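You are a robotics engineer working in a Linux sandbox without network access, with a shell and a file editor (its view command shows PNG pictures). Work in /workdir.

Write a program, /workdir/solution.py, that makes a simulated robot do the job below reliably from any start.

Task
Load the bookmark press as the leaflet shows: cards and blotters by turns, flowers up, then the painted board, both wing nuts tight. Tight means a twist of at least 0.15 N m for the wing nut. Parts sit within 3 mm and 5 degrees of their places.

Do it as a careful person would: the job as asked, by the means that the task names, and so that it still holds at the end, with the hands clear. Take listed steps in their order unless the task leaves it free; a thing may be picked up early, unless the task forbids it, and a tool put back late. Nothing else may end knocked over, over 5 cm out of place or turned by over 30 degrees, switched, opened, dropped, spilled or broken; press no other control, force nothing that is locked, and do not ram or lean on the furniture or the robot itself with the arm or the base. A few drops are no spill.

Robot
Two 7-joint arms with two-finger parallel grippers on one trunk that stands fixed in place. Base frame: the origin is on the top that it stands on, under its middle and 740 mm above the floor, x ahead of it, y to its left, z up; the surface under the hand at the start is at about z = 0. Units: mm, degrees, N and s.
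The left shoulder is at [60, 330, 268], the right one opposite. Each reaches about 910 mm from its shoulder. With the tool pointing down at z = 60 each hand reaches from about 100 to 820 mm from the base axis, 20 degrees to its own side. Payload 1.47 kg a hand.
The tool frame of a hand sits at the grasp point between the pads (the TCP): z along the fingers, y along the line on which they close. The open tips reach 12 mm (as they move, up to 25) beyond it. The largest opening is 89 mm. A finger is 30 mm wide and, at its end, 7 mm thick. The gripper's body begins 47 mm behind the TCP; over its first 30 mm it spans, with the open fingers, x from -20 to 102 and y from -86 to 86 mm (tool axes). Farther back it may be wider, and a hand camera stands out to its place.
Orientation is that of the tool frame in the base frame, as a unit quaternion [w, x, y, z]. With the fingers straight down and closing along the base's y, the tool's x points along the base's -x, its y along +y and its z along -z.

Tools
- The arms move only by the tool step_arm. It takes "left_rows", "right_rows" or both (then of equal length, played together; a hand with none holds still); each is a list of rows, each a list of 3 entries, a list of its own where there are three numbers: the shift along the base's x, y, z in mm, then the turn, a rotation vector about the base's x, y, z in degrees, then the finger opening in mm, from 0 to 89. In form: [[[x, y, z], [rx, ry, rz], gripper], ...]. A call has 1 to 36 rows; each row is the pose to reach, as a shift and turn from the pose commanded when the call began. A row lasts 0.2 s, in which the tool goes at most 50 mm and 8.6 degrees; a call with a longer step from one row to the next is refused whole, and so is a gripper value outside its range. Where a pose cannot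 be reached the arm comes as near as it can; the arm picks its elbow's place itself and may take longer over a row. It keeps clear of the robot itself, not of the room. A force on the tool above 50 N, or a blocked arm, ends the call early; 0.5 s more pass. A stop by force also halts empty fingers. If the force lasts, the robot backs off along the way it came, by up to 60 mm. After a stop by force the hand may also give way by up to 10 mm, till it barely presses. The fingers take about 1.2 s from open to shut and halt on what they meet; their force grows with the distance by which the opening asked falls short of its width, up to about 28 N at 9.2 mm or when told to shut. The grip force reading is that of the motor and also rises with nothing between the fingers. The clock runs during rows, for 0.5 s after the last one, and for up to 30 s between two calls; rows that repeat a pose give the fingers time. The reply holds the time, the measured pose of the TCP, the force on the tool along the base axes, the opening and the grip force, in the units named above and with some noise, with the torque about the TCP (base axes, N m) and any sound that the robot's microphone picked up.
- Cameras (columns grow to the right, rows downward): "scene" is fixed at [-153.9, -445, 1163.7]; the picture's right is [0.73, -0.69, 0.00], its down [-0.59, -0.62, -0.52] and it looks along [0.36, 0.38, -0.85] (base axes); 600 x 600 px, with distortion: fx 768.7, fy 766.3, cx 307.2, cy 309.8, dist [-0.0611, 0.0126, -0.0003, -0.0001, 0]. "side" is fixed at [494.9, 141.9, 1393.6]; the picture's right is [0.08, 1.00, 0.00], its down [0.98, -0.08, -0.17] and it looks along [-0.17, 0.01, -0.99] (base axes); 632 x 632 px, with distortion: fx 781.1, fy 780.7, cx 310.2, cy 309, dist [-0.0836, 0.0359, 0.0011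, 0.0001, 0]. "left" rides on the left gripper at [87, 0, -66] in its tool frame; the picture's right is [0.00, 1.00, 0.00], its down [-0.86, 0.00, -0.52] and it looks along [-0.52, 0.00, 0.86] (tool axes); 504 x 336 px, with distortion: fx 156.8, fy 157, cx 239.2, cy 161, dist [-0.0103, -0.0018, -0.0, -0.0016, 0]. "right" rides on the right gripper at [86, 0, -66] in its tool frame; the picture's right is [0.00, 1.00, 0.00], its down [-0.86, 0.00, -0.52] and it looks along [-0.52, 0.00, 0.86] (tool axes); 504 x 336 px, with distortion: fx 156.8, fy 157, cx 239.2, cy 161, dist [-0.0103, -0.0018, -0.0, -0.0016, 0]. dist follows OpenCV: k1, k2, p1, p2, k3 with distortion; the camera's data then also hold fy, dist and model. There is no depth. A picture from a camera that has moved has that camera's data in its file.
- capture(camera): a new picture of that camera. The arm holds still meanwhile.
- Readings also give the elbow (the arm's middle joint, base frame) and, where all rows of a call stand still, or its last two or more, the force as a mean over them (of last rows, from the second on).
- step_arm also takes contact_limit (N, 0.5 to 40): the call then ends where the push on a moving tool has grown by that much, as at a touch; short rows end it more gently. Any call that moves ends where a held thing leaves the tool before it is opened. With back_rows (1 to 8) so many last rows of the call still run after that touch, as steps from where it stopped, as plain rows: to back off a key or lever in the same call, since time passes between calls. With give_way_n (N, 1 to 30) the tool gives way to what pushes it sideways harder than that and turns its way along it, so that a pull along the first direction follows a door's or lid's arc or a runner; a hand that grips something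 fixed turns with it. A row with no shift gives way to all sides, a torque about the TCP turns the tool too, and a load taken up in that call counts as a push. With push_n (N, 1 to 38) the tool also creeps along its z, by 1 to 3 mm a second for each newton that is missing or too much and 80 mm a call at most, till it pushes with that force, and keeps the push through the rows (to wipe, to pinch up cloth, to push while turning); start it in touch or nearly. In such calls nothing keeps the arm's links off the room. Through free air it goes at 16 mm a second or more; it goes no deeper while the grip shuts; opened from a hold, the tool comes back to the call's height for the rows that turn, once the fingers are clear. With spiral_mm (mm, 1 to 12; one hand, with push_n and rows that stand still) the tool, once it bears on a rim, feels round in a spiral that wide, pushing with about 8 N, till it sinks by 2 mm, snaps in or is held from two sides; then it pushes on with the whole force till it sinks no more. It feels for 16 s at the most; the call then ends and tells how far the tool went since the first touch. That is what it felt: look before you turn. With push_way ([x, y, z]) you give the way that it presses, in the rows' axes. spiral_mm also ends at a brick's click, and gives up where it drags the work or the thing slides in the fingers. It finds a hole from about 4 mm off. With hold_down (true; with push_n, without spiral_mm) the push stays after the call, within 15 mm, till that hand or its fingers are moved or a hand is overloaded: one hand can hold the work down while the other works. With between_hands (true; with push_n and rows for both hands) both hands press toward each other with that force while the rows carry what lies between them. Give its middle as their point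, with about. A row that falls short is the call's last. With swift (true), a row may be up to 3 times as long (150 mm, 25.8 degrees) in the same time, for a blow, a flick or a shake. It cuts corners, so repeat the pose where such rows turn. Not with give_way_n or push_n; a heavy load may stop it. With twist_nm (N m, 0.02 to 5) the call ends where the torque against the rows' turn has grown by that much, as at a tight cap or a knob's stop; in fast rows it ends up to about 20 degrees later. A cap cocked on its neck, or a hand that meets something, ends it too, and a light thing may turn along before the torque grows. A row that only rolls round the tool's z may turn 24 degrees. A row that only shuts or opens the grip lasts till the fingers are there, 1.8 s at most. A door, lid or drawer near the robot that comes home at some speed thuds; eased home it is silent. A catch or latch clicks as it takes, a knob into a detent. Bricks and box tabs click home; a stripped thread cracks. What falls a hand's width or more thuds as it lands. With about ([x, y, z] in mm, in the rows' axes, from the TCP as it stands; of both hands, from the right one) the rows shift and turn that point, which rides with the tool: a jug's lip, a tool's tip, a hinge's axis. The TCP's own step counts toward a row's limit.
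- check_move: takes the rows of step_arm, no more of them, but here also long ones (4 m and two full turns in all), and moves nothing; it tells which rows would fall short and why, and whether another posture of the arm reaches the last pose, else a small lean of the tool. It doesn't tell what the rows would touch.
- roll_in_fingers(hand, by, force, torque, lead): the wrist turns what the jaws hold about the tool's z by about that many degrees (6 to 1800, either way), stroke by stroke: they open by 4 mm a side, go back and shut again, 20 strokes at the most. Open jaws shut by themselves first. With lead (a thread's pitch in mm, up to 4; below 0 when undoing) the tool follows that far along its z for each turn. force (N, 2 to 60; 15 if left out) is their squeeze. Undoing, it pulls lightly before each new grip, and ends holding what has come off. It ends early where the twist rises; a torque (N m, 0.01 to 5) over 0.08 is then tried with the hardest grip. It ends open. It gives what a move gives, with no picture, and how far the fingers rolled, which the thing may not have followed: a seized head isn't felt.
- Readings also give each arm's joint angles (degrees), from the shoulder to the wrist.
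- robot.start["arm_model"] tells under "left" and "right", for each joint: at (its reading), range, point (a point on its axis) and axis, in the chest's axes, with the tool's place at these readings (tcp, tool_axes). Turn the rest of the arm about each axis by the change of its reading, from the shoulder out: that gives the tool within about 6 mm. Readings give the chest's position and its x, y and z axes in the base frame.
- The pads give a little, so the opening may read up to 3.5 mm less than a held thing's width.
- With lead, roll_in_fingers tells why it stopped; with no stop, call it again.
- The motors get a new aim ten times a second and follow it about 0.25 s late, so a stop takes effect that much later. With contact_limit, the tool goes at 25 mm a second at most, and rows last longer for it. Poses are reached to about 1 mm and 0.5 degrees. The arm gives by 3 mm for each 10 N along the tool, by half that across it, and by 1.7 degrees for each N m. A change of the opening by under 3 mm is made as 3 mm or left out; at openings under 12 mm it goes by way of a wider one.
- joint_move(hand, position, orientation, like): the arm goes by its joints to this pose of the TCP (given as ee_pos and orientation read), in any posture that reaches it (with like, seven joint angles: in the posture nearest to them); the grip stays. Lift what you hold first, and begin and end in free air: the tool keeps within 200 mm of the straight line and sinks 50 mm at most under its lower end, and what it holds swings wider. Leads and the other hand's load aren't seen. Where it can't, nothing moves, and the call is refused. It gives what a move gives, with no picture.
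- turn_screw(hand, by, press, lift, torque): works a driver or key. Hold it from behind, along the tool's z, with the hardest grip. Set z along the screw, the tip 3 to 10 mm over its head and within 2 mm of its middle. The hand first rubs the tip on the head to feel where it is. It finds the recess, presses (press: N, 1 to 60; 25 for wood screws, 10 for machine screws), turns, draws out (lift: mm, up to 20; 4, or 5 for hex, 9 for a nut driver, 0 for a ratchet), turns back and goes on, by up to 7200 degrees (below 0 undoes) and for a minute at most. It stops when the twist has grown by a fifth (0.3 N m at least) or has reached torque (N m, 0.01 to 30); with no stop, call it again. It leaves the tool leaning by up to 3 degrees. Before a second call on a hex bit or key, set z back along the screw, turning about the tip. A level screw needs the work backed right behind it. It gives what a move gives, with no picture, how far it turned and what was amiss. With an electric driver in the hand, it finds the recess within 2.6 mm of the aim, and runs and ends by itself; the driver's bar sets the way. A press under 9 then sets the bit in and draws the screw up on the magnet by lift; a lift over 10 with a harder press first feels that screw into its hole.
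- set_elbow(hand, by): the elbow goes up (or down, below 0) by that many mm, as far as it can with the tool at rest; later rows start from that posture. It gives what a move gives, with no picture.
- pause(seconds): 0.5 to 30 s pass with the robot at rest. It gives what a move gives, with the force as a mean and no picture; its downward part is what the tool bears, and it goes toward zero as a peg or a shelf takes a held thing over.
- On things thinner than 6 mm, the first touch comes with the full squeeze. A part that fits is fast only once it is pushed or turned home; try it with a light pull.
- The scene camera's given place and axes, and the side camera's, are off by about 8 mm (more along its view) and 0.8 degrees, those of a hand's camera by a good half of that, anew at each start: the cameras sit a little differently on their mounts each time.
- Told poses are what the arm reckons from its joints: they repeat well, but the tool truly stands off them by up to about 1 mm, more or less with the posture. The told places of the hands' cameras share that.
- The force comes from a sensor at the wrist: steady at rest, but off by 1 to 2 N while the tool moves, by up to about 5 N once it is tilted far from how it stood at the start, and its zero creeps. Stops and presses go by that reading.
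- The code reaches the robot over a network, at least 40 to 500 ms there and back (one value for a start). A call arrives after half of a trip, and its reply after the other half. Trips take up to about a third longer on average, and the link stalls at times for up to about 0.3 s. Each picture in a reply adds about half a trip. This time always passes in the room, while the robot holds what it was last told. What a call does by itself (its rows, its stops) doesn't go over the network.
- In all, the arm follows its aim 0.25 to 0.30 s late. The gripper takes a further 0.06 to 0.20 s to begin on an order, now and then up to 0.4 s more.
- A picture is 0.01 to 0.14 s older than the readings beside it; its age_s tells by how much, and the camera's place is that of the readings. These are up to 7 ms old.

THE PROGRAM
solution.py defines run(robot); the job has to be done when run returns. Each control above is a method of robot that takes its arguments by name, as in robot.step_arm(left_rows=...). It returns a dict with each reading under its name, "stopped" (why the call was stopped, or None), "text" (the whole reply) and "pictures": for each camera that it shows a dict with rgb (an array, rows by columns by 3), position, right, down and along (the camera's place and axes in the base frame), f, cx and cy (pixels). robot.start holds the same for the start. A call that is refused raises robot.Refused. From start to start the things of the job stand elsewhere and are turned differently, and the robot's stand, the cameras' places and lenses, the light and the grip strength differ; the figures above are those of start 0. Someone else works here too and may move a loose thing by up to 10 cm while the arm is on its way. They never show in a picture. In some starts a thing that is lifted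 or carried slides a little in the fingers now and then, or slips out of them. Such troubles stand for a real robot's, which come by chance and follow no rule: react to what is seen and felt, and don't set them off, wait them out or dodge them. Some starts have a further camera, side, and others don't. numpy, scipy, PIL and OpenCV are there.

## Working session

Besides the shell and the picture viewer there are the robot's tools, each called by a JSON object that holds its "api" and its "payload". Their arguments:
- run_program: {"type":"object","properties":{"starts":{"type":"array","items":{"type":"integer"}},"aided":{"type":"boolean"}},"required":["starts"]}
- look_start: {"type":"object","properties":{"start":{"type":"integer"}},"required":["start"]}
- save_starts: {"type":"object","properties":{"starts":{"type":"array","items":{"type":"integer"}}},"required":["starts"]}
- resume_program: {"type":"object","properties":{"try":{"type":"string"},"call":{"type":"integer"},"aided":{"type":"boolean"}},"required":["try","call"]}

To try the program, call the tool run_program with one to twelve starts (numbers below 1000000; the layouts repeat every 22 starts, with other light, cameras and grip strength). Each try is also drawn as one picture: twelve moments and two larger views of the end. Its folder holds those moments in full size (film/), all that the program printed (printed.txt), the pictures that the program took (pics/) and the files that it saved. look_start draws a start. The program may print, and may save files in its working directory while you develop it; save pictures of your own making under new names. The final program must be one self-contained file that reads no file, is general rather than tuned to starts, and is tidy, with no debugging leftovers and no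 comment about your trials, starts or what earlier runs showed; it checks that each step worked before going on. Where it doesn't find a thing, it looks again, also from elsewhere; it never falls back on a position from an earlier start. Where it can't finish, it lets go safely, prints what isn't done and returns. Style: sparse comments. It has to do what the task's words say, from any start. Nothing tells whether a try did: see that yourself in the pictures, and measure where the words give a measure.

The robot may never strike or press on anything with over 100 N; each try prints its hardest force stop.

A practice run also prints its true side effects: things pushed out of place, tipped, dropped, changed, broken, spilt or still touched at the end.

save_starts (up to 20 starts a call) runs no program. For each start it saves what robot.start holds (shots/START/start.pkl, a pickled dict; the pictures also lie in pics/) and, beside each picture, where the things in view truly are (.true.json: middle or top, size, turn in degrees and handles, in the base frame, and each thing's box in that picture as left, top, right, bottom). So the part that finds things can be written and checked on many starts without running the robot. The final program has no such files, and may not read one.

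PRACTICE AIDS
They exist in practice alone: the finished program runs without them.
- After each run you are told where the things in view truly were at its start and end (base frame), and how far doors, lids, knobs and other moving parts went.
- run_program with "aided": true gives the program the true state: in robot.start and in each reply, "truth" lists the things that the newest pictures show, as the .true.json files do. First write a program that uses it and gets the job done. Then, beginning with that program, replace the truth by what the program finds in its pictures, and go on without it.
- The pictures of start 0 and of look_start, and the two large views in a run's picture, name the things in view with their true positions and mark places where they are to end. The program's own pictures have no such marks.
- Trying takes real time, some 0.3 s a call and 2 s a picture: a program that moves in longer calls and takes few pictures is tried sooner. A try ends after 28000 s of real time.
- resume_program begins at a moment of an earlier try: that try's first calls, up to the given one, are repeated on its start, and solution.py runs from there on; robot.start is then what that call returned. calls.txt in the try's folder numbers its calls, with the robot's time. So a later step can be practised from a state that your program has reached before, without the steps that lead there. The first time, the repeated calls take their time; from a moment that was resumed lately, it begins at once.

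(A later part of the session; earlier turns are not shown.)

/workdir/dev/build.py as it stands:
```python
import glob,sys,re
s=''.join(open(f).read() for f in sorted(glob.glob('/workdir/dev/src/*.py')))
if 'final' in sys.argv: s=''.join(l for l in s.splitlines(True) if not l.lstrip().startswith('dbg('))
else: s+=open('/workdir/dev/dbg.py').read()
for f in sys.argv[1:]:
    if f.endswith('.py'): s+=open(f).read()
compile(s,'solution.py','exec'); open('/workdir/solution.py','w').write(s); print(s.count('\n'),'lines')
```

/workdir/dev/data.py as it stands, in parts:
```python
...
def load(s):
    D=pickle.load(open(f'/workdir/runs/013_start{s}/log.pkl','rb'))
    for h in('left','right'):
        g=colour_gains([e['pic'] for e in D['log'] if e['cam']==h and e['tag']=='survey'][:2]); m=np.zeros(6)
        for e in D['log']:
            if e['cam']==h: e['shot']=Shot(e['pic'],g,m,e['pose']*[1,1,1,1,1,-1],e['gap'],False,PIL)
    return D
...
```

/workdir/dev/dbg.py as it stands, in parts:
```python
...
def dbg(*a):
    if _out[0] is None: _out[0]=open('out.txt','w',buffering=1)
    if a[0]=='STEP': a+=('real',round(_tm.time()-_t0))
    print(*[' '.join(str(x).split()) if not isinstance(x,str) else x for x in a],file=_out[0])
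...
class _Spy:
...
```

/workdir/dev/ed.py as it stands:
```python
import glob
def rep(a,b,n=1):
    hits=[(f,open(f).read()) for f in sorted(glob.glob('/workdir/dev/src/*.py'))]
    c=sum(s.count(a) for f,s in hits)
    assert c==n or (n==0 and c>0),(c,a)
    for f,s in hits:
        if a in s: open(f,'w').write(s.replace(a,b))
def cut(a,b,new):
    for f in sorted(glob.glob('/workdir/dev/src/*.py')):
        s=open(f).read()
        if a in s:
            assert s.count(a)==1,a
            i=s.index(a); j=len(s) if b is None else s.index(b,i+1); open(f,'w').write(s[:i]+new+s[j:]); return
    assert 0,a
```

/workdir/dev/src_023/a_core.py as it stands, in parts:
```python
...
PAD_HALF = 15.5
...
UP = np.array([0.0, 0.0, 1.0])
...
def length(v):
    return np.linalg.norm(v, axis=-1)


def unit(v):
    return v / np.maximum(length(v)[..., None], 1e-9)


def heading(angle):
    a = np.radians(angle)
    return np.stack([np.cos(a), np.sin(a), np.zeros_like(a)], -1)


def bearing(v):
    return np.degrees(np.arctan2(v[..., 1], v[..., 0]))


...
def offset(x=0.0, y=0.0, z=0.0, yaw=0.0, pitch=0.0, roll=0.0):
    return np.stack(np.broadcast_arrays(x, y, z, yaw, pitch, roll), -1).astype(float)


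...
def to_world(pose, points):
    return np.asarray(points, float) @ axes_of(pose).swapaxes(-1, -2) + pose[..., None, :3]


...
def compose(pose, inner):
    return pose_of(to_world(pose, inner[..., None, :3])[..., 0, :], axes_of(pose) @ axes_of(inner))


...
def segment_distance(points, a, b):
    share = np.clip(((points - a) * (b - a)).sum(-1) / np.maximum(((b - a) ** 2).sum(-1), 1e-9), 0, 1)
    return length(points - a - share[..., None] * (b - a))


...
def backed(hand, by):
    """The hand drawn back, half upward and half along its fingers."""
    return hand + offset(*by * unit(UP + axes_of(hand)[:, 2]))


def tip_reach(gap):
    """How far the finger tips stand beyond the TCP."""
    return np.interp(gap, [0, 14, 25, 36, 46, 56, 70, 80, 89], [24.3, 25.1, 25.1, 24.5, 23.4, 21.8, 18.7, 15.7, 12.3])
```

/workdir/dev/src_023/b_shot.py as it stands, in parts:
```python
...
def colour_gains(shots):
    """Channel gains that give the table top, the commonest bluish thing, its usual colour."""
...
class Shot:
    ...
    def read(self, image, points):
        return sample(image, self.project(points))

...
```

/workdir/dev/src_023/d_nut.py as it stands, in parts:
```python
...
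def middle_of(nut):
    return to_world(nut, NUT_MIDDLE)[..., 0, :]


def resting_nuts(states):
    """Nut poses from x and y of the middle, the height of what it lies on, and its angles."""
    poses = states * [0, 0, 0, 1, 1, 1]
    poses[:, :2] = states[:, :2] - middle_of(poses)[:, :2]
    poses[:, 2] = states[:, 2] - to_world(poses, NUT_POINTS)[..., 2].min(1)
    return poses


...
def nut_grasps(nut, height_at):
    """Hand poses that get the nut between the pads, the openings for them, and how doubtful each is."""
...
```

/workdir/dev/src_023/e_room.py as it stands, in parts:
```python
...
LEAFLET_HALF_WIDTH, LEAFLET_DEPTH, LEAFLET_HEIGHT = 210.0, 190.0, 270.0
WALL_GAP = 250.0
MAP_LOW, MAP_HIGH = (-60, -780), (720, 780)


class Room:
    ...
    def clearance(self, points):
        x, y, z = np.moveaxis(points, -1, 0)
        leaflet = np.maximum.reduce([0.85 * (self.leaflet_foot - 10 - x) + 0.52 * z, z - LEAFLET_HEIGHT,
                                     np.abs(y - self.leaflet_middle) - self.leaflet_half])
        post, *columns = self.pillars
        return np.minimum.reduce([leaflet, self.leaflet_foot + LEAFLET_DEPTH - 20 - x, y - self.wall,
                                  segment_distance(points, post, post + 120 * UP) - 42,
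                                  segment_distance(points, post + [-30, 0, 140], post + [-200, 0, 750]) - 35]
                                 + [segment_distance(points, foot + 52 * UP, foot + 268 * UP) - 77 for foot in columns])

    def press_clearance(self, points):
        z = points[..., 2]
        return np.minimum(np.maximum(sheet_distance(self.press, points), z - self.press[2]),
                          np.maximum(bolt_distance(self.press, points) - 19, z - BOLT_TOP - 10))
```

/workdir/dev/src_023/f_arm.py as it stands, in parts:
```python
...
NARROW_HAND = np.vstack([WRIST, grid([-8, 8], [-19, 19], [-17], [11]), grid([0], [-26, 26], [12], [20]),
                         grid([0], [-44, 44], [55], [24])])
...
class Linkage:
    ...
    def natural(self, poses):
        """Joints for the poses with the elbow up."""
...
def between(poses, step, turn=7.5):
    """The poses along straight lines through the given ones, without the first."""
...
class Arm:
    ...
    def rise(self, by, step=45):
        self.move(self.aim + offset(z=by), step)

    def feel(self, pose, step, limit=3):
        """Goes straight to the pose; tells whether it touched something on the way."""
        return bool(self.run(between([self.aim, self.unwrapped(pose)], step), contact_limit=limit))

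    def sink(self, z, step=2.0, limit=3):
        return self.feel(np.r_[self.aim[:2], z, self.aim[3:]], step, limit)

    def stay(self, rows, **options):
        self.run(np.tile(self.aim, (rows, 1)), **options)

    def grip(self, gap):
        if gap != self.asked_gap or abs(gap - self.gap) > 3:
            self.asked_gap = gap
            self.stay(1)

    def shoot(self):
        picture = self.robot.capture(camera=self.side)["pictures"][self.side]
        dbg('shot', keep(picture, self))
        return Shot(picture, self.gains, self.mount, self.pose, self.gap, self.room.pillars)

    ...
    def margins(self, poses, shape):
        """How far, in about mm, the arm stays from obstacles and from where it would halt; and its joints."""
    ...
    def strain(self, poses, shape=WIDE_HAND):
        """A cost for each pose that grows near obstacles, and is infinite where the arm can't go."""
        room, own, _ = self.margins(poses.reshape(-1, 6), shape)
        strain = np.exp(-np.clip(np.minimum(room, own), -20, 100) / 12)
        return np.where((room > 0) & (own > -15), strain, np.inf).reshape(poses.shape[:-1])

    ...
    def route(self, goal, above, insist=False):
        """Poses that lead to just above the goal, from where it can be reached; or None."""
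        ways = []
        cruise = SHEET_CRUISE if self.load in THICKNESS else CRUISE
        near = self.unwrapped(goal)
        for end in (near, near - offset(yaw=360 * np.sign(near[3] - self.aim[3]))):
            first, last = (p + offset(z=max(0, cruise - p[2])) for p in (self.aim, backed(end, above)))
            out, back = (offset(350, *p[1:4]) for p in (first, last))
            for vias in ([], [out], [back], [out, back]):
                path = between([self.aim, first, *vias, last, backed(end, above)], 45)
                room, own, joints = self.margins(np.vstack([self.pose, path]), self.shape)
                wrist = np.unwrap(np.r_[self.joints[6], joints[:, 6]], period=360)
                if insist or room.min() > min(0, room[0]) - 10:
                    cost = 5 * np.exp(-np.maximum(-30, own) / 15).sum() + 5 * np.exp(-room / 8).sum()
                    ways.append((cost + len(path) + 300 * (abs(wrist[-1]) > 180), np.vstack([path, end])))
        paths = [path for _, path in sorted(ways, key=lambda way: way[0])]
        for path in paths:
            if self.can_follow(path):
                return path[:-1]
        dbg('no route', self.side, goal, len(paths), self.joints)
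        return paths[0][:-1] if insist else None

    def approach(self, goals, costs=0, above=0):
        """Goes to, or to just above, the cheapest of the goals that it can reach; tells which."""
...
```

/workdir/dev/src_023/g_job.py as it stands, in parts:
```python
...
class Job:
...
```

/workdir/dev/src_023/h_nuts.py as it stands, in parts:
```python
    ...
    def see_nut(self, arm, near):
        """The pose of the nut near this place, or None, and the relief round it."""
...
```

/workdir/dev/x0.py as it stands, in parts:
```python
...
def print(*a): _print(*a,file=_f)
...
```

```bash
cd /workdir && grep -A 260 'STEP the second wing' runs/023_start15/out.txt | grep 'check (\|no route' | cut -c1-130 | head -34; sed -n 515,600p runs/023_start20/out.txt | grep -v 'elbow\|^shot' | cut -c1-170
```

```text
  check (row 9: the arm would meet the robot's body; short by 33.0 mm and 0.0 degrees; no clear po
  check (row 10: the arm would meet the robot's body; short by 33.0 mm and 0.0 degrees; no clear p
  check (row 12: the arm would meet the robot's body; short by 33.0 mm and 0.0 degrees; no clear p
  check (row 14: the arm would meet the robot's body; short by 33.0 mm and 0.0 degrees; no clear p
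  check (row 16: joint 2, 7 at its end (1 is at the shoulder); short by 5.0 mm and 6.0 degrees; an
  check (row 17: joint 2, 7 at its end (1 is at the shoulder); short by 4.0 mm and 5.0 degrees; an
no route right [ 154.65 -352.64 33.57 174.82 -25. -10. ] 6 [ 6.7 -1.9 24.4 140.2 1.3 41.5 10.3]
  check (row 29: the arm would meet the robot's body; short by 19.0 mm and 0.0 degrees; no clear p
  check (row 31: the arm would meet the robot's body; short by 19.0 mm and 0.0 degrees; no clear p
  check (row 35: the arm would meet the robot's body; short by 19.0 mm and 0.0 degrees; no clear p
  check (row 19: the arm would meet the robot's body; short by 33.0 mm and 0.0 degrees; no clear p
  check (row 32: the arm would meet the robot's body; short by 19.0 mm and 0.0 degrees; no clear p
  check (row 34: the arm would meet the robot's body; short by 19.0 mm and 0.0 degrees; no clear p
  check (row 26: the arm would meet the robot's body; short by 19.0 mm and 0.0 degrees; no clear p
  check (row 28: the arm would meet the robot's body; short by 19.0 mm and 0.0 degrees; no clear p
no route right [ 163.91 -355.61 34.2 9.82 45. 20. ] 8 [ 6.7 -1.9 24.4 140.2 1.3 41.5 10.3]
  check (row 10: the arm would meet the robot's body; short by 36.0 mm and 0.0 degrees; another po
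  check (row 11: the arm would meet the robot's body; short by 36.0 mm and 0.0 degrees; another po
  check (row 13: the arm would meet the robot's body; short by 36.0 mm and 0.0 degrees; another po
  check (row 15: the arm would meet the robot's body; short by 36.0 mm and 0.0 degrees; another po
  check (row 16: joint 2, 7 at its end (1 is at the shoulder); short by 12.0 mm and 14.0 degrees; 
  check (row 17: joint 2, 7 at its end (1 is at the shoulder); short by 11.0 mm and 13.0 degrees; 
no route right [ 158.33 -350.56 29.9 159.82 -25. 0. ] 6 [ 6.7 -1.9 24.4 140.2 1.3 41.5 10.3]
  check (row 27: the arm would meet the robot's body; short by 20.0 mm and 0.0 degrees; no clear p
  check (row 29: the arm would meet the robot's body; short by 21.0 mm and 0.0 degrees; no clear p
  check (row 33: the arm would meet the robot's body; short by 21.0 mm and 0.0 degrees; no clear p
  check (row 35: the arm would meet the robot's body; short by 20.0 mm and 0.0 degrees; no clear p
  check (row 34: the arm would meet the robot's body; short by 20.0 mm and 0.0 degrees; no clear p
  check (row 18: the arm would meet the robot's body; short by 37.0 mm and 0.0 degrees; no clear p
  check (row 28: the arm would meet the robot's body; short by 20.0 mm and 0.0 degrees; no clear p
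  check (row 30: the arm would meet the robot's body; short by 20.0 mm and 0.0 degrees; no clear p
no route right [ 170.2 -344.71 32.03 24.82 45. 10. ] 8 [ 6.7 -1.9 24.4 140.2 1.3 41.5 10.3]
  check (row 20: the arm would meet the robot's body; short by 19.0 mm and 0.0 degrees; no clear p
  check (row 22: the arm would meet the robot's body; short by 19.0 mm and 0.0 degrees; no clear p
fit board 3 [289.19 62.12 42.66 13.86 -0.26 0.13] 0.98 1.0 0.58
bolts 3 3
press right 6 [289.19 62.12 41. 13.86 0. 0. ]  ('T', [289.0, 62.0, 25.0], 14.0, 0)
  r 491.3 [270.7 67.4 110.2 20.17 -0.11 -0.02] 30.0 [-0.6, 0.7, 0.0] 0.01   
  r 493.8 [ 41.9 -85.3 68.9 -12.52 29.96 -0.14] 30.0 [0.0, 0.9, 0.6] 0.09   
grasp right [ 32.21 -82.9 29.68 -12.49 30. 0. ] 45 0.27 False
  r 495.0 [ 41.9 -84.8 68.6 -12.74 29.97 -0.08] 45.1 [-0.6, 0.1, 0.4] 0.01   
  r 496.8 [ 38.2 -83.9 52.7 -12.74 29.97 -0.08] 45.1 [-0.3, 0.4, 0.2] 0.04   
  r 497.9 [ 38.4 -83.7 51.4 -12.74 29.97 -0.08] 45.1 [-0.3, 0.5, 0.0] 0.05 {'contact_limit': 3}  ['right hand out of reach, approached as far as the arm can']
  r 499.3 [ 38.4 -83.8 51.3 -12.74 29.97 -0.08] 45.1 [-0.3, 0.4, 0.0] 0.04 {'contact_limit': 3}  ['right hand out of reach, approached as far as the arm can']
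  r 500.7 [ 38.4 -83.7 51.3 -12.74 29.97 -0.08] 45.1 [-0.4, 0.3, 0.0] 0.03 {'contact_limit': 3}  ['right hand out of reach, approached as far as the arm can']
  r 502.1 [ 38.4 -83.8 50.3 -12.74 29.97 -0.08] 21.1 [-0.3, 0.4, 0.2] 0.04   
  r 503.5 [ 46.4 -85.7 79.9 -12.74 29.97 -0.08] 21.1 [-0.6, 0.1, 0.3] 0.01   
  r 504.9 [ 46.4 -85.7 79.8 -12.74 29.97 -0.08] 45.9 [-0.8, 0.1, 0.2] 0.0   
  r 505.9 [ 45.9 -86. 109.8 -12.83 29.87 0.03] 45.9 [-0.6, 0.4, 0.2] 0.03   
  r 507.3 [ 46. -85.8 109.9 -12.83 29.87 0.03] 88.4 [-0.3, 0.8, 0.0] 0.06   
  r 509.4 [ 122. -101.8 73.1 -0. 0.11 -0.23] 88.4 [-0.6, 0.6, 0.5] 0.01   
  raised [ 57. -32.9 23.4 173.6 20.2 39.1 -118.9] [ 122.1 -101.8 72.1 -0. 0.11 -0.11]
  r 512.4 [130.8 -29.5 73.7 0.18 19.92 -0.32] 88.4 [-0.3, -0.1, 0.0] 0.02   
  r 514.6 [ 45.5 -113.7 73.4 -19.92 -0.21 0.15] 88.4 [-0.6, 0.6, 0.0] 0.0   
  raised [ 81.3 -39.4 18.5 177.4 17.3 41.8 -77.3] [ 45.5 -113.3 73.6 -19.92 -0.21 0.15]
nut right [ 35.3 -83.59 5.09] [ 43.09 -85.23 8.61 257.48 0. 113. ] [ 35. -83.44 5.09] 0.56 0.0 ('T', [35.0, -84.0, 5.0], -103.0, 113)
  r 519.1 [ 45.4 -113. 73.6 -19.92 -0.21 0.15] 30.3 [-0.7, 0.4, 0.2] 0.01   
  r 521.5 [ 42. -84.3 68.9 -12.53 30.07 -0.15] 30.3 [-0.5, 0.3, 0.2] 0.03   
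grasp right [ 31.91 -82.75 29.68 -12.52 30. 0. ] 45 0.27 False
  r 522.7 [ 41.9 -84.3 67.8 -12.53 30.07 -0.15] 44.4 [-0.6, 0.4, 0.1] 0.04   
  r 523.7 [ 37.5 -83.5 52.7 -12.53 30.07 -0.15] 44.4 [-0.4, 0.6, 0.2] 0.06   
  r 524.8 [ 37.4 -83.9 51.4 -12.65 30.07 -0.19] 44.4 [-0.4, 0.1, -0.2] 0.02 {'contact_limit': 3}  ['right hand out of reach, approached as far as the arm can']
  r 526.2 [ 37.3 -83.9 51.4 -12.53 30.07 -0.15] 44.4 [-0.6, 0.0, 0.2] 0.01 {'contact_limit': 3}  ['right hand out of reach, approached as far as the arm can']
  r 527.6 [ 37.4 -83.9 51.4 -12.53 30.07 -0.15] 44.4 [-0.5, 0.3, 0.1] 0.02 {'contact_limit': 3}  ['right hand out of reach, approached as far as the arm can']
  r 529.0 [ 37.3 -83.9 51.4 -12.53 30.07 -0.15] 20.4 [-0.5, 0.3, 0.3] 0.03   
  r 530.2 [ 45. -85.2 80.3 -12.62 30.08 -0.06] 20.4 [-0.9, 0.4, 0.2] 0.03   
  r 531.6 [ 45. -85.2 80.2 -12.53 30.07 -0.15] 46.2 [-0.8, 0.4, 0.2] 0.03   
  r 532.6 [ 44.9 -85.3 110.4 -12.61 29.97 -0.05] 46.2 [-1.0, 0.5, 0.0] 0.03   
  r 534.3 [ 44.9 -85.2 110.3 -12.62 30.08 -0.06] 88.8 [-0.9, 0.5, -0.2] 0.03   
  r 536.3 [ 121.7 -101.6 73.7 0.11 -0.11 -0.11] 88.8 [-1.0, 0.4, -0.3] 0.01   
  r 538.1 [130.5 -29.4 73.3 0.14 20.04 0.14] 88.8 [-0.5, 0.3, 0.1] 0.03   
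  r 540.1 [ 44.7 -113.8 73.6 -19.92 0.04 0.23] 88.8 [-0.4, 0.4, 0.3] 0.01   
nut right [ 35. -83.44 5.09] [ 43.25 -85.18 8.61 257.99 0. 113. ] [ 35.14 -83.46 5.09] 0.61 0.0 ('T', [35.0, -84.0, 5.0], -103.0, 113)
  r 543.7 [ 45. -113.9 73.3 -19.92 0.25 0.07] 29.6 [-0.3, 0.7, -0.1] 0.01   
  r 545.9 [ 42. -84.8 67.7 -11.86 30.32 0.12] 29.6 [-0.6, 0.3, -0.1] 0.03   
grasp right [ 32.05 -82.8 29.68 -12.01 30. 0. ] 45 0.27 False
  r 547.1 [ 42. -84.7 67.6 -11.95 30.33 0.21] 44.8 [-0.7, 0.8, 0.3] 0.06   
  r 548.1 [ 38.4 -84.3 52.8 -11.95 30.33 0.21] 44.8 [-0.7, 0.6, 0.0] 0.05   
  r 549.1 [ 37.4 -84. 50.8 -11.95 30.22 0.22] 44.8 [-0.9, 0.3, 0.7] 0.03 {'contact_limit': 3}  ['right hand out of reach, approached as far as the arm can']
  r 550.5 [ 37.3 -84.1 50.9 -11.83 30.33 0.24] 44.8 [-0.8, 0.4, 0.4] 0.04 {'contact_limit': 3}  ['right hand out of reach, approached as far as the arm can']
  r 552.0 [ 37.3 -84. 50.9 -11.83 30.33 0.24] 44.8 [-0.8, 0.1, 0.5] 0.01 {'contact_limit': 3}  ['right hand out of reach, approached as far as the arm can']
  r 553.2 [ 37.2 -84. 50.9 -11.84 29.85 0.17] 20.7 [-0.7, 0.1, 0.5] 0.01   
  r 554.6 [ 45.3 -85.7 79.4 -11.93 29.75 0.28] 20.7 [-0.9, 0.1, 0.0] 0.01   
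  r 556.0 [ 45.1 -85.7 79.3 -11.93 29.75 0.28] 45.5 [-1.1, 0.0, 0.1] 0.0   
  r 557.0 [ 44.9 -85.6 109.8 -11.76 29.76 0.44] 45.5 [-0.7, 0.4, 0.3] 0.03   
  r 558.4 [ 45. -85.5 110.1 -11.93 29.75 0.28] 88.4 [-0.7, 0.4, 0.1] 0.02   
  r 560.5 [ 122.2 -101.2 73.3 -0.23 -0.57 -0.11] 88.4 [-0.7, 0.5, 0.0] 0.01   
  r 562.3 [130.5 -29.6 73. -0.12 19.81 -0.02] 88.4 [-0.7, 0.4, -0.4] 0.04   
  r 564.3 [ 45.5 -113.7 73. -20.04 -0.36 -0.05] 88.4 [-0.8, 0.9, 0.0] 0.01   
nut right [ 35.14 -83.46 5.09] [ 43.31 -85.24 8.61 257.85 0. 113. ] [ 35.22 -83.5 5.09] 0.58 0.0 ('T', [35.0, -84.0, 5.0], -103.0, 113)
  r 567.8 [ 45.1 -113.6 72.7 -20.17 -0.25 -0.07] 29.6 [-0.9, 0.7, -0.1] 0.01   
  r 570.4 [ 56.6 -88.5 66.3 -12.38 45.07 -0.16] 29.6 [-1.1, 0.2, 0.2] 0.02   
grasp right [ 41.44 -84.84 28.99 -12.15 45. 0. ] 45 0.27 False
  r 571.5 [ 56.6 -88.4 66.3 -12.35 44.92 -0.14] 44.8 [-0.9, 0.4, 0.5] 0.04   
  r 572.5 [ 50.7 -86.9 50.9 -12.35 44.92 -0.14] 44.8 [-0.7, 0.4, -0.1] 0.05   
  r 574.5 [ 42.5 -85.1 32.3 -12.35 44.92 -0.14] 44.8 [-0.5, 0.5, -0.3] 0.07 {'contact_limit': 3}  
  r 576.3 [ 41.4 -84.3 27.5 -12.38 45.07 -0.16] 44.8 [-1.3, 0.4, 0.1] 0.03 {'contact_limit': 3}  
```

```bash
cd /workdir && sed -n '1005,1024p;1108,1132p' runs/023_start20/out.txt | grep -v '^shot' | cut -c1-210; python - <<'EOF'
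import pickle,glob,numpy as np
s=pickle.load(open(sorted(glob.glob('/workdir/shots/*/start.pkl'))[0],'rb'))
m=s['arm_model']['left']
for k in m: print(k,m[k])
EOF
```

```text
press right 6 [288.66 62.38 41. 12.32 0. 0. ]  ('T', [289.0, 62.0, 25.0], 13.0, 0)
  l 1149.6 [ 330. 599.9 329.8 -134.97 -0.04 0.11] 30.0 [-0.1, 0.5, 0.0] 0.0   
  r 1153.5 [ 329.9 -234.2 223.4 -99.01 0.41 0.05] 88.8 [-1.4, 1.0, 0.5] 0.01   
  r 1157.1 [ 385. -516. 329.3 149.84 -0.06 -0.22] 88.8 [-0.7, 0.4, 0.2] 0.01   
  joints [-29.66 -20.36 0. 120.49 -0. 79.88 0.35] [-29.9 -20.3 0.2 120.5 0.1 79.8 0.4]
  l 1163.5 [346.4 -25.9 158.3 105.27 0.18 -0.14] 30.0 [-0.2, 0.5, 0.2] 0.01   
  l 1167.4 [ 138.9 -222.6 62. 67.03 65.4 -0.6 ] 30.0 [0.0, 0.3, 0.8] 0.0   
  elbow [ 6.6 71.2 59.4 138. -21.8 -27.9 -63.2] 172.75936096131062
grasp left [ 130.24 -241.66 25.15 67.78 65. 0. ] 43 2.18 False
  l 1168.6 [ 138.2 -222.3 61. 66.74 65.09 -0.82] 42.9 [0.0, 0.4, 0.8] 0.01   
  l 1170.4 [ 132.4 -228.6 73.8 65.6 65.73 -2.28] 42.9 [-0.2, 0.3, 0.7] 0.03  stopped in row 2 (left hand): the arm was blocked (forearm on something outside) 
TROUBLE the left hand did not arrive (stopped in row 2 (left hand): the arm was blocked (forearm on something outside); the commanded pose is now the measured one)
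  l 1172.5 [ 132.3 -229.6 73.7 65.6 65.73 -2.28] 60.7 [-0.1, 0.3, 0.7] 0.02   
  l 1173.6 [ 131.1 -229.2 103.6 65.73 65.68 -2.09] 60.7 [0.1, 0.1, 0.3] -0.02   
  l 1177.6 [344.7 -2.6 165.7 109.28 0.07 0.09] 60.7 [0.1, 0.9, 0.7] 0.0   
  l 1181.7 [ 329.6 599.5 330. -135.08 -0.04 0.11] 60.7 [0.2, -0.2, 0.1] -0.01   
  l 1183.1 [ 329.7 599.7 330.2 -135.08 -0.09 0.21] 88.8 [-0.3, 0.3, 0.3] -0.01   
  l 1185.1 [ 346.6 469. 232. -102.58 20.08 0.16] 88.8 [-0.1, 0.4, 0.2] -0.01   
  elbow [-31.5 -40.8 14.7 154.5 -9. 54.8 62.6] 4.6334362919402565
bolts 7 7
press right 6 [288.48 60.74 41. 12.94 0. 0. ]  ('T', [288.0, 61.0, 25.0], 13.0, 0)
  r 1284.0 [270.8 64.6 110.1 20.04 -0.06 0.34] 30.0 [-1.1, 0.7, 0.1] 0.01   
  r 1289.2 [ 129.1 -244.2 68.8 -111.51 -25.06 -0.15] 30.0 [-0.6, 0.4, 0.3] 0.06   
  elbow [ 32.8 -43.5 34.4 176.5 18.3 68.5 -25.1] 19.46693983124942
  raised [ 44.2 -40.2 19.3 177.1 8.1 66.4 -16.9] [ 129. -244.2 68.6 -111.4 -24.89 -0.2 ]
grasp right [ 126.02 -252.11 29.55 -111.59 -25. 0. ] 43 3.04 False
  r 1291.5 [ 129. -244.2 68.6 -111.4 -24.89 -0.2 ] 43.3 [-1.1, 0.7, 0.6] 0.09   
  r 1292.7 [ 128.1 -247.7 53.3 -111.71 -25.07 0.32] 43.3 [-1.2, 0.4, 0.2] 0.1   
  r 1294.7 [ 125.6 -251.3 33.5 -111.71 -25.07 0.32] 43.3 [-0.8, 0.5, 0.6] 0.08 {'contact_limit': 3}  
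  r 1296.6 [ 125.8 -252.3 28.3 -111.71 -25.07 0.32] 43.3 [-0.8, 0.8, 0.7] 0.08 {'contact_limit': 3}  
  r 1298.7 [ 127.1 -250. 29.9 -111.71 -24.85 0.45] 19.6 [-0.6, 2.5, 4.7] 0.11   
  r 1300.2 [ 128.5 -246. 57.2 -111.79 -25.21 0.37] 19.2 [-1.0, 0.8, 0.3] 0.09   
  r 1301.6 [ 128.3 -246. 57.1 -111.79 -25.21 0.37] 46.2 [-0.9, 0.9, 0.4] 0.08   
  r 1302.6 [ 128.3 -245.6 87.8 -111.77 -25.15 0.27] 46.2 [-0.8, 1.1, 0.2] 0.08   
  r 1304.2 [ 128.3 -245.7 87.8 -111.79 -25.21 0.37] 88.8 [-0.8, 0.7, 0.3] 0.07   
  r 1309.0 [ 195.9 -240.2 73.1 -19.93 20.18 -0.27] 88.8 [-1.6, 0.1, 1.0] 0.02   
  elbow [ 45.8 -41.7 -35.7 175.2 -11.9 57.6 -131.4] 20.16169810378915
  raised [ 31.4 -37.3 -16.3 175.4 3.2 56.6 -142.6] [ 196.4 -239.8 73.3 -19.91 20.09 -0.14]
  r 1313.4 [ 205.9 -342.7 73.2 -59.95 20.07 -0.01] 88.8 [-0.8, 0.5, 0.6] -0.01   
  elbow [ -0.5 -46.8 -30.4 178.5 -10.1 60.4 -133.1] 17.190813749302663
  r 1318.0 [ 146.7 -201.1 73.1 0. 19.92 0. ] 88.8 [-1.1, 0.7, 0.6] 0.05   
  elbow [ 47. -40.5 -9.7 177.4 7.6 58.2 -144.5] 1.444688137183789
at [43.47, -16.09, -6.28, 119.02, -1.72, 77.01, -142.2]
range [[-175.0, 175.0], [-116.0, 118.0], [-175.0, 175.0], [-3.0, 181.0], [-175.0, 175.0], [-95.0, 178.0], [-175.0, 175.0]]
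point [[60.0, 330.0, 0.0], [60.0, 330.0, 0.0], [1.1, 385.9, 281.6], [41.4, 355.5, 296.0], [320.2, 142.1, 294.4], [320.2, 142.1, 294.4], [380.2, 95.4, 197.4]]
axis [[0.0, 0.0, -1.0], [0.6879, 0.7258, 0.0], [0.2012, -0.1907, -0.9608], [0.6075, 0.7937, -0.0303], [-0.7695, 0.5976, 0.2251], [0.6131, 0.79, -0.0011], [0.001, 0.0007, 1.0]]
slides [False, False, False, False, False, False, False]
tcp [380.0, 95.3, 47.6]
tool_axes [[-1.0, 0.0003, 0.001], [0.0003, 1.0, -0.0007], [-0.001, -0.0007, -1.0]]
```

View /workdir/runs/023_start20/film.png

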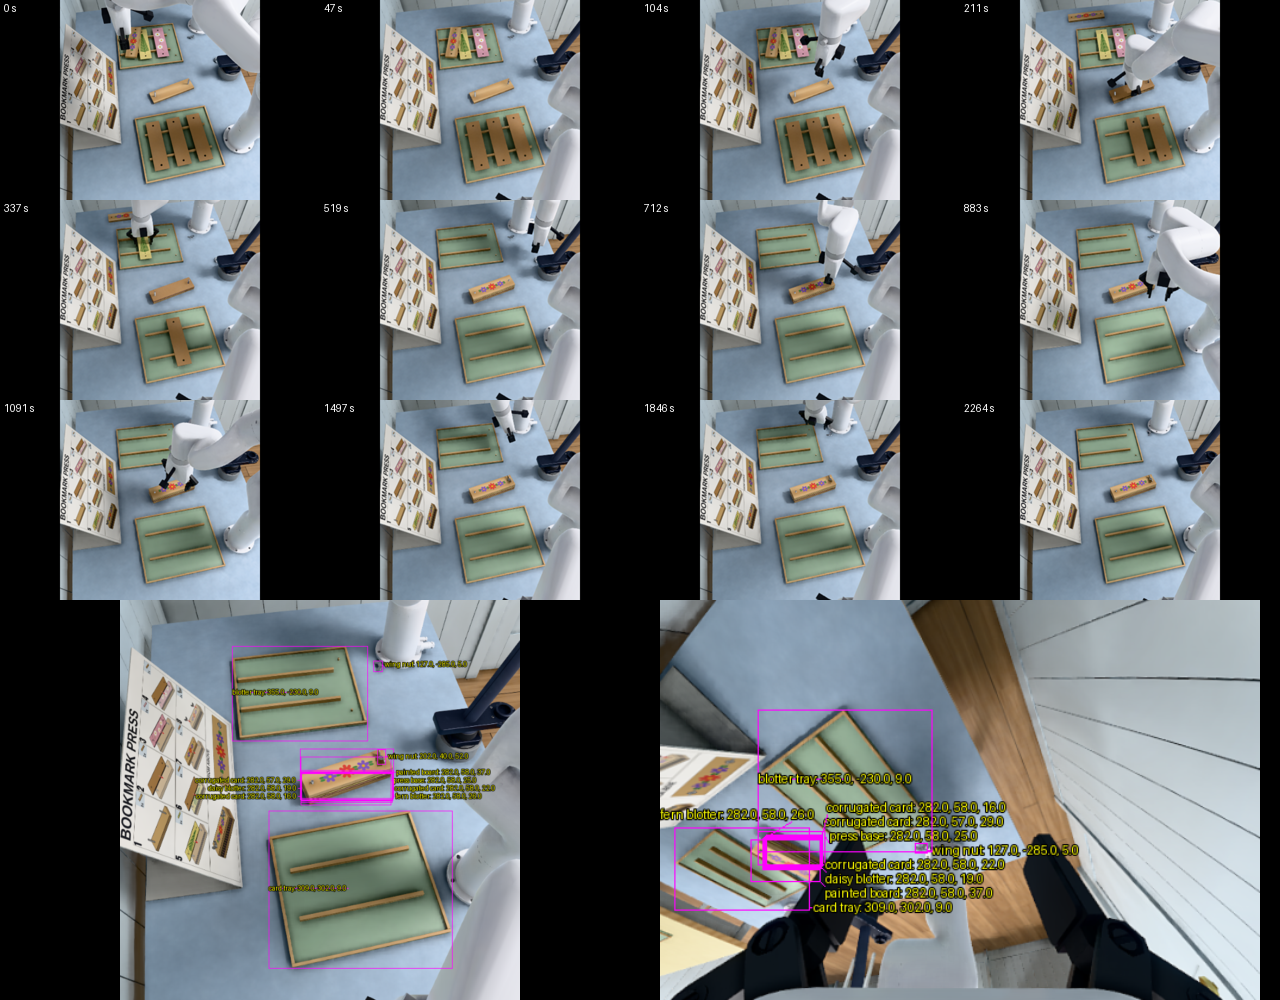

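```bash
cd /workdir && grep -h '^  elbow' runs/02[23]_start*/out.txt | tr -d '[]' | awk '$7<22{print $7, $9}' | sort -n | uniq | awk '{printf "(%s %d) ", $1,$2}' | cut -c1-1500; python - <<'EOF'
exec(open('/workdir/dev/ed.py').read())
rep('''            first, last = (p + offset(z=max(0, cruise - p[2])) for p in (self.aim, backed(end, above)))
''','''            first, last = (self.room.lifted(p, cruise) for p in (self.aim, backed(end, above)))
''')
rep('''    def press_clearance(self''','''    def from_pillar(self, place):
        """The direction away from the nearest of the robot's pillars, and the distance from its side."""
        ways = (place[:3] - self.pillars) * [1, 1, 0]
        distances = length(ways) - PILLAR_RADII
        return unit(ways[distances.argmin()]), distances.min()

    def lifted(self, hand, height):
        """The hand raised to this height, and meanwhile drawn away from a pillar that it is near."""
        away, distance = self.from_pillar(hand)
        return hand + offset(*max(0, 95 - distance) * away + (height - hand[2]) * UP) * (hand[2] < height)

    def press_clearance(self''')
rep('''WALL_GAP = 250.0
''','''WALL_GAP = 250.0
PILLAR_RADII = POST_RADIUS, COLUMN_RADIUS, _ = (42.0, 77.0, 77.0)
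''')
rep("post + 120 * UP) - 42","post + 120 * UP) - POST_RADIUS")
rep('''                                 + [segment_distance(points, foot + 52 * UP, foot + 268 * UP) - 77 for foot in columns])''',
'''                                 + [segment_distance(points, foot + 52 * UP, foot + 268 * UP) - COLUMN_RADIUS
                                    for foot in columns])''')
EOF
cat > dev/x3.py <<'EOF'


def run(robot):
    robot = _Spy(robot)
    job = Job(robot)
    L, R = job.arms
    T = [t for t in robot.start['truth'] if 'nut' in t['name']]
    place = min([np.array([153., -346, 7]), np.array([123., -255, 7])], key=lambda p: abs(p[1] + (346 if any(t['centre'][1] < -50 and 'base' in t['name'] for t in robot.start['truth']) else 255)))
    R.approach(offset(330, -250, 235, 95, 22)[None]); s = R.shoot(); R.gains[:] = colour_gains([s])
    for k in range(3):
        nut, relief = job.see_nut(R, place)
        away, _ = job.room.from_pillar(nut)
        wings = to_world(nut, [[-13, 0, 11], [13, 0, 11]])
        wing = wings[(wings @ away).argmax()]
        hands = compose(offset(*wing, bearing(-away) + np.array([0, 15, -15, 30, -30]), -27), offset(PAD_HALF, 0, tip_reach(0)))
        dbg('wing', wing, R.margins(hands, NARROW_HAND)[:2], job.room.from_pillar(hands[0]))
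        R.grip(0)
        R.approach(hands[:1] + offset(*8 * away), above=30)
        R.feel(hands[0] + offset(z=10), 3)
        R.sink(hands[0, 2] - 5, 1.5)
        R.stay(3, push_n=4)
        shift = 20 * heading(bearing(away) + 30)
        R.run(between([R.aim, R.aim + offset(*shift)], 2), push_n=4)
        R.rise(30)
        place = middle_of(nut) + shift
    job.see_nut(R, place)
_init = Job.__init__
def _i(self, robot):
    _init(self, robot); self.room.press = offset(400, 200, 14)
Job.__init__ = _i
EOF
python dev/build.py dev/x3.py
```

```text
(-28.1 149) (-27.9 172) (-27.4 152) (-25.7 158) (-11.4 157) (-7. 197) (-5.8 189) (4.4 0) (7.9 -7) (8.2 184) (10.9 2) (12.3 0) (14.1 6) (15.2 0) (15.3 0) (15.7 6) (16.6 0) (16.8 0) (17.3 8) (17.7 0) (18.5 47) (19.7 -7) (20. 0) 
1759 lines
```

{"api": "run_program", "payload": {"starts": [15,20], "aided": true}}

```text
start 15: the program ran to its end; ended at 154 s after 83 calls; force stops 0; side effects: none; picture: runs/025_start15/film.png
truly, at the start (base frame, mm): press base middle [388.0, -115.0, 25.0], turned -149.0 degrees; corrugated card middle [196.0, 136.0, 20.0], turned -95.0 degrees; daisy blotter middle [293.0, -430.0, 19.0], turned -90.0 degrees; corrugated card middle [282.0, 128.0, 20.0], turned -95.0 degrees; fern blotter middle [379.0, -430.0, 19.0], turned -90.0 degrees; corrugated card middle [368.0, 120.0, 20.0], turned -95.0 degrees; painted board middle [406.0, -452.0, 26.0], turned 102.0 degrees; wing nut middle [153.0, -346.0, 5.0], turned 10.0 degrees; wing nut middle [363.0, -635.0, 5.0], turned 23.0 degrees; bookmark press leaflet middle [625.0, -166.0, 133.0], turned -91.0 degrees; card tray middle [282.0, 128.0, 9.0], turned -95.0 degrees; blotter tray middle [355.0,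 -430.0, 9.0], turned -90.0 degrees
truly, at the end (base frame, mm): press base middle [388.0, -115.0, 25.0], turned -149.0 degrees; corrugated card middle [196.0, 136.0, 20.0], turned -95.0 degrees; daisy blotter middle [293.0, -430.0, 19.0], turned -90.0 degrees; corrugated card middle [282.0, 128.0, 20.0], turned -95.0 degrees; fern blotter middle [379.0, -430.0, 19.0], turned -90.0 degrees; corrugated card middle [368.0, 120.0, 20.0], turned -95.0 degrees; painted board middle [406.0, -452.0, 26.0], turned 102.0 degrees; wing nut middle [155.0, -344.0, 5.0], turned 22.0 degrees; wing nut middle [363.0, -635.0, 5.0], turned 23.0 degrees; blotter tray middle [355.0, -430.0, 9.0], turned -90.0 degrees; bookmark press leaflet middle [625.0, -166.0, 133.0], turned -91.0 degrees

start 20: the program crashed; ended at 40 s after 21 calls; force stops 0; side effects: none; picture: runs/025_start20/film.png
truly, at the start (base frame, mm): press base middle [289.0, 62.0, 25.0], turned 15.0 degrees; corrugated card middle [223.0, 298.0, 20.0], turned -87.0 degrees; daisy blotter middle [293.0, -230.0, 19.0], turned -90.0 degrees; corrugated card middle [309.0, 302.0, 20.0], turned -87.0 degrees; fern blotter middle [379.0, -230.0, 19.0], turned -90.0 degrees; corrugated card middle [395.0, 305.0, 20.0], turned -87.0 degrees; painted board middle [427.0, -243.0, 26.0], turned 77.0 degrees; wing nut middle [35.0, -84.0, 5.0], turned -103.0 degrees; wing nut middle [123.0, -255.0, 5.0], turned 8.0 degrees; bookmark press leaflet middle [627.0, 62.0, 133.0], turned -91.0 degrees; blotter tray middle [355.0, -230.0, 9.0], turned -90.0 degrees
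truly, at the end (base frame, mm): press base middle [289.0, 62.0, 25.0], turned 15.0 degrees; corrugated card middle [223.0, 298.0, 20.0], turned -87.0 degrees; daisy blotter middle [293.0, -230.0, 19.0], turned -90.0 degrees; corrugated card middle [309.0, 302.0, 20.0], turned -87.0 degrees; fern blotter middle [379.0, -230.0, 19.0], turned -90.0 degrees; corrugated card middle [395.0, 305.0, 20.0], turned -87.0 degrees; painted board middle [427.0, -243.0, 26.0], turned 77.0 degrees; wing nut middle [35.0, -84.0, 5.0], turned -103.0 degrees; wing nut middle [123.0, -255.0, 5.0], turned 8.0 degrees; blotter tray middle [355.0, -230.0, 9.0], turned -90.0 degrees; card tray middle [309.0, 302.0, 9.0], turned -87.0 degrees
Traceback (most recent call last):
  File "solution.py", line 1741, in run
    away, _ = job.room.from_pillar(nut)
              ~~~~~~~~~~~~~~~~~~~~^^^^^
  File "solution.py", line 677, in from_pillar
    ways = (place[:3] - self.pillars) * [1, 1, 0]
            ~~~~~^^^^
TypeError: 'NoneType' object is not subscriptable
```

```bash
cd /workdir && python dev/build.py && for s in 15 20; do grep -v 'elbow\|raised\|^shot\| 88\.[0-9] ' runs/025_start$s/out.txt | cut -c1-190; done
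```

```text
1729 lines
nut right [ 153. -346. 7.] [ 151.26 -337.9 9.69 10.65 27.41 90.51] [ 152.88 -346.75 9.61] 0.44 0.0 ('T', [153.0, -346.0, 5.0], 10.0, 113)
wing [ 164.59 -346.58 3.61] (array([ 6.04, 1.51, 3.8 , -1.35, -0.03]), array([11.03, 7.63, 10.04, -0.18, 4.64])) (array([ 0.99, -0.16, 0. ]), 26.091523294076126)
  r 34.6 [ 142.8 -458.6 75.1 -100.12 20.04 0.11] 0.0 [0.8, 0.3, -1.4] 0.04   
  r 39.3 [ 176.5 -347.8 61.6 175.05 -26.96 0.01] 0.0 [-0.9, 0.2, -0.3] 0.03   
  r 41.3 [ 167.8 -347.6 50. 175.05 -26.96 0.01] 0.0 [-1.1, 0.6, -0.2] 0.04 {'contact_limit': 3}  ['right hand out of reach, approached as far as the arm can']
  r 44.5 [ 168.5 -346.9 34.7 175.05 -26.96 0.01] 0.0 [-0.6, 0.9, 0.2] 0.06 {'contact_limit': 3} stopped in row 13 (right hand): touch 
  r 45.8 [ 168. -346.9 34.2 175.08 -26.85 -0.12] 0.0 [0.9, 1.8, 5.3] 0.03 {'push_n': 4}  
  r 48.4 [ 179.8 -339.4 28.6 174.98 -27.42 0.28] 0.0 [-6.0, -3.6, 12.0] 0.04 {'push_n': 4}  
  r 49.3 [ 180.8 -338.4 55.5 175.04 -26.99 0.01] 0.0 [-1.3, 0.6, -0.3] 0.04   
nut right [ 170.98 -338.24 9.61] [ 154.82 -337.19 10.73 349.04 37.28 81.96] [ 153.87 -346.09 11.73] 0.4 0.0 ('T', [152.0, -346.0, 6.0], 13.0, 101)
wing [ 163.82 -350.03 4.08] (array([ 4.87, 0.57, 4.28, -1.96, 0.17]), array([10.64, 6.5 , 10.38, -2.04, 5.73])) (array([ 0.98, -0.19, 0. ]), 25.932651295266126)
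  r 68.0 [ 270.3 -361.8 78.2 20.28 -0.15 0.21] 0.0 [-0.1, 0.2, 0.0] 0.0   
  r 71.5 [ 320.2 -360.8 104.5 116.66 -0.13 0.22] 0.0 [0.0, 0.2, -0.1] -0.01   
  r 75.1 [ 175.5 -350.2 61.9 176.14 -26.85 -0.14] 0.0 [-0.5, 0.6, 0.0] 0.04   
  r 78.5 [ 167.1 -349.7 51. 176.11 -26.85 -0.02] 0.0 [-0.8, 0.6, -0.2] 0.04 {'contact_limit': 3}  ['right hand out of reach, approached as far as the arm can']
  r 82.0 [ 167.7 -350.1 32.6 176.14 -26.85 -0.14] 0.0 [-0.8, 0.7, -0.1] 0.05 {'contact_limit': 3} stopped in row 15 (right hand): touch 
  r 83.3 [ 167.7 -350.1 32.1 176.15 -26.74 -0.14] 0.0 [-0.3, -0.1, 6.1] 0.05 {'push_n': 4}  
  r 86.1 [ 181.2 -341.6 28.6 175.57 -27.31 0.25] 0.0 [-5.6, -2.7, 9.7] 0.05 {'push_n': 4}  
  r 86.9 [ 182.1 -341.1 56.1 175.62 -26.85 0.1 ] 0.0 [-1.0, 0.6, -0.7] 0.04   
nut right [ 171.88 -337.39 11.73] [ 162.96 -341.25 10.5 327.38 34.71 84.83] [ 158.52 -349.05 11.16] 0.22 0.0 ('T', [152.0, -347.0, 5.0], 15.0, 113)
wing [ 166.53 -356.55 3.91] (array([8.3 , 4.14, 8.48, 1.77, 4.26]), array([15.12, 10.57, 15.2 , 1.56, 10.83])) (array([ 0.97, -0.24, 0. ]), 29.98600913469008)
  r 112.7 [ 271.4 -313.1 80.3 -19.92 -0.34 0.06] 0.0 [-0.2, -0.1, 0.3] 0.0   
  r 116.5 [ 319.4 -347.2 105.4 -121.08 -0.1 -0.06] 0.0 [-0.5, -0.1, 0.0] 0.0   
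  r 120.2 [ 178.4 -357.4 61.4 173.79 -27.11 -0.15] 0.0 [-1.3, 0.7, -0.9] 0.05   
  r 123.8 [ 163.8 -357.1 43. 173.79 -27.11 -0.15] 0.0 [-0.9, 0.8, -0.6] 0.06 {'contact_limit': 3}  
  r 126.6 [ 164.2 -356.7 31.2 173.79 -27.11 -0.15] 0.0 [-0.5, 0.6, 0.5] 0.04 {'contact_limit': 3} stopped in row 11 (right hand): touch 
  r 127.8 [ 163.8 -356.4 29.7 174.14 -26.74 -0.14] 0.0 [-0.3, -0.1, 5.9] 0.03 {'push_n': 4}  
  r 130.5 [ 178.6 -348.8 28.7 174.19 -27.32 0.11] 0.0 [-5.6, -3.0, 8.9] 0.02 {'push_n': 4}  
  r 131.3 [ 179.5 -348.2 56.8 174.24 -26.74 -0.04] 0.0 [-0.9, 0.3, -0.6] 0.01   
nut right [ 176.81 -340.96 11.16] [ 164.31 -336.59 9.98 336.97 30.39 88.28] [ 160.91 -344.92 10.21] 0.24 0.0 ('T', [155.0, -344.0, 5.0], 22.0, 113)
nut right [ 123. -255. 7.] [ 120.32 -249.48 8.61 7.33 0. 113. ] [ 121.38 -257.7 5.09] 0.15 0.0 ('T', [123.0, -255.0, 5.0], 8.0, 113)
```

```bash
cd /workdir && cat dev/data.py | head -20; cat > dev/t11.py <<'EOF'
exec(open('/workdir/dev/data.py').read())
st=pickle.load(open(sorted(glob.glob('/workdir/shots/*/start.pkl'))[0],'rb'))
class Rb: start=st; Refused=Exception
job=Job(Rb); L,R=job.arms; job.room.leaflet_foot=530
foot,res=pickle.load(open('/workdir/runs/024_start15/res.pkl','rb'))
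for g in (45,14):
    H=np.array([h for gap,h,t in res if gap==g and 'body' in t])
    print(g,[(int(h[4]),int(h[3]),int(h[5]),int(round(m))) for h,m in zip(H,R.margins(H,NARROW_HAND)[0])])
for r in (88,94,100,106,114):
    out=[]
    for yaw in range(0,360,15):
        nut=resting_nuts(offset(60+r,-330,0,yaw,0,113)[None])[0]
        hands,gaps,doubt=nut_grasps(nut,lambda p:0*p[...,0])
        k=np.argsort(doubt)[:2500]
        ok=np.isfinite(R.strain(hands[k],NARROW_HAND))
        out.append(round(doubt[k][ok].min(initial=99),1))
    print(r,*out)
EOF
python dev/t11.py
```

```text
import pickle,glob,sys,time
open('/tmp/all.py','w').write(''.join(open(f).read() for f in sorted(glob.glob('/workdir/dev/src/*.py')))); exec(compile(open('/tmp/all.py').read(),'/tmp/all.py','exec'))
def dbg(*a): VERB and print(*a)
VERB=0
truth=keep=lambda *a:""
PIL=np.array([[0,0,0],[60,330,0],[60,-330,0.]])
PAL=np.uint8([[90,140,220],[200,200,200],[120,200,120],[200,140,60],[255,150,200],[240,240,80],[0,100,0],[255,0,0],[0,0,0]])
KIND={'press base':'base','corrugated card':'card','daisy blotter':'daisy','fern blotter':'fern','painted board':'board'}
ST=[0,2,3,5,7,8,10,11,13,15,18,20]
def load(s):
    D=pickle.load(open(f'/workdir/runs/013_start{s}/log.pkl','rb'))
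    for h in('left','right'):
        g=colour_gains([e['pic'] for e in D['log'] if e['cam']==h and e['tag']=='survey'][:2]); m=np.zeros(6)
        for e in D['log']:
            if e['cam']==h: e['shot']=Shot(e['pic'],g,m,e['pose']*[1,1,1,1,1,-1],e['gap'],False,PIL)
    return D
def save(name,im): cv2.imwrite(name,np.clip(im,0,255).astype(np.uint8)[...,::-1])
def tile(ims,n):
    ims=list(ims); ims+=[ims[0]*0]*(-len(ims)%n)
    return np.vstack([np.hstack(ims[i:i+n]) for i in range(0,len(ims),n)])
45 [(30, 0, 0, -23), (30, 25, 0, -17), (30, 50, 0, -11), (30, 75, 0, 4), (45, 0, 0, -23), (45, 25, 0, -10), (45, 50, 0, 3), (45, 75, 0, 3), (55, 0, 0, -5), (55, 25, 0, -2), (55, 50, 0, 2), (55, 75, 0, -1), (65, 0, 0, -6), (65, 25, 0, -2), (65, 50, 0, 4), (65, 75, 0, 0), (-12, 180, 0, -33), (-12, 155, 0, -33), (-12, 130, 0, -32), (-20, 180, 0, -23), (-20, 155, 0, -19), (-20, 130, 0, -24), (-29, 180, 0, -3), (-29, 155, 0, 1), (-29, 130, 0, 2), (0, 90, 20, 0), (0, 90, 35, 7), (0, 90, 50, 3), (30, 70, 20, 9), (-25, 140, 20, 6), (-25, 140, -20, -13)]
14 [(30, 0, 0, -23), (30, 25, 0, -17), (30, 50, 0, -17), (30, 75, 0, -2), (45, 0, 0, -17), (45, 25, 0, -13), (45, 50, 0, -6), (45, 75, 0, -3), (55, 0, 0, -3), (55, 25, 0, -5), (55, 50, 0, -7), (55, 75, 0, -5), (65, 0, 0, -1), (65, 25, 0, -5), (65, 50, 0, -7), (65, 75, 0, -6), (-12, 180, 0, -35), (-12, 155, 0, -30), (-12, 130, 0, -29), (-20, 180, 0, -23), (-20, 155, 0, -22), (-20, 130, 0, -30), (-29, 180, 0, -1), (-29, 155, 0, -3), (-29, 130, 0, -10), (0, 90, 20, -3), (0, 90, 35, -8), (0, 90, 50, -4), (30, 70, 20, -5), (-25, 140, 20, -5), (-25, 140, -20, -16)]
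88 2.5 1.7 1.7 1.7 1.3 0.1 0.1 0.1 1.3 1.7 1.7 1.7 2.5 3.3 2.5 2.9 2.2 2.3 0.3 2.3 2.2 2.9 2.5 3.3
94 1.7 1.7 1.7 1.3 0.1 0.1 0.1 0.1 0.1 1.3 1.7 1.7 1.7 2.3 2.3 2.2 1.8 0.3 0.1 0.3 1.8 2.2 2.3 2.3
100 1.7 1.7 1.3 0.1 0.1 0.1 0.1 0.1 0.1 0.1 1.3 1.7 1.7 1.7 2.2 1.8 0.3 0.1 0.1 0.1 0.3 1.8 2.2 1.7
106 1.7 0.1 0.1 0.1 0.1 0.1 0.1 0.1 0.1 0.1 0.1 0.1 1.7 1.7 0.1 0.1 0.1 0.1 0.1 0.1 0.1 0.1 0.1 1.7
114 1.3 0.1 0.1 0.1 0.1 0.1 0.1 0.1 0.1 0.1 0.1 0.1 1.3 0.1 0.1 0.1 0.1 0.1 0.1 0.1 0.1 0.1 0.1 0.1
```

```bash
cd /workdir && cat > dev/t12.py <<'EOF'
exec(open('/workdir/dev/data.py').read())
import re
st=pickle.load(open(sorted(glob.glob('/workdir/shots/*/start.pkl'))[0],'rb'))
class Rb: start=st; Refused=Exception
job=Job(Rb); L,R=job.arms
np.set_printoptions(suppress=True,precision=0,linewidth=200)
for f in sorted(glob.glob('/workdir/runs/02[0-3]_start*/out.txt')):
    lines=open(f).read().splitlines()
    for i,l in enumerate(lines):
        if l.startswith('  elbow') and float(l.split()[-1])>70:
            p=lines[i-1]; 
            if not re.match(r'  [lr] ',p): continue
            arm=L if p[2]=='l' else R
            pose=np.array(p[p.find('[')+1:p.find(']')].split(),float)
            print(f[14:25],p[2],pose,arm.links.natural(pose[None])[0],l[8:58], lines[i+1][:55] if 'raised' in lines[i+1] else '')
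EOF
python dev/t12.py | tail -40
```

```text
Traceback (most recent call last):
  File "/workdir/dev/t12.py", line 10, in <module>
    if l.startswith('  elbow') and float(l.split()[-1])>70:
                                   ~~~~~^^^^^^^^^^^^^^^
ValueError: could not convert string to float: '6.03]'
```

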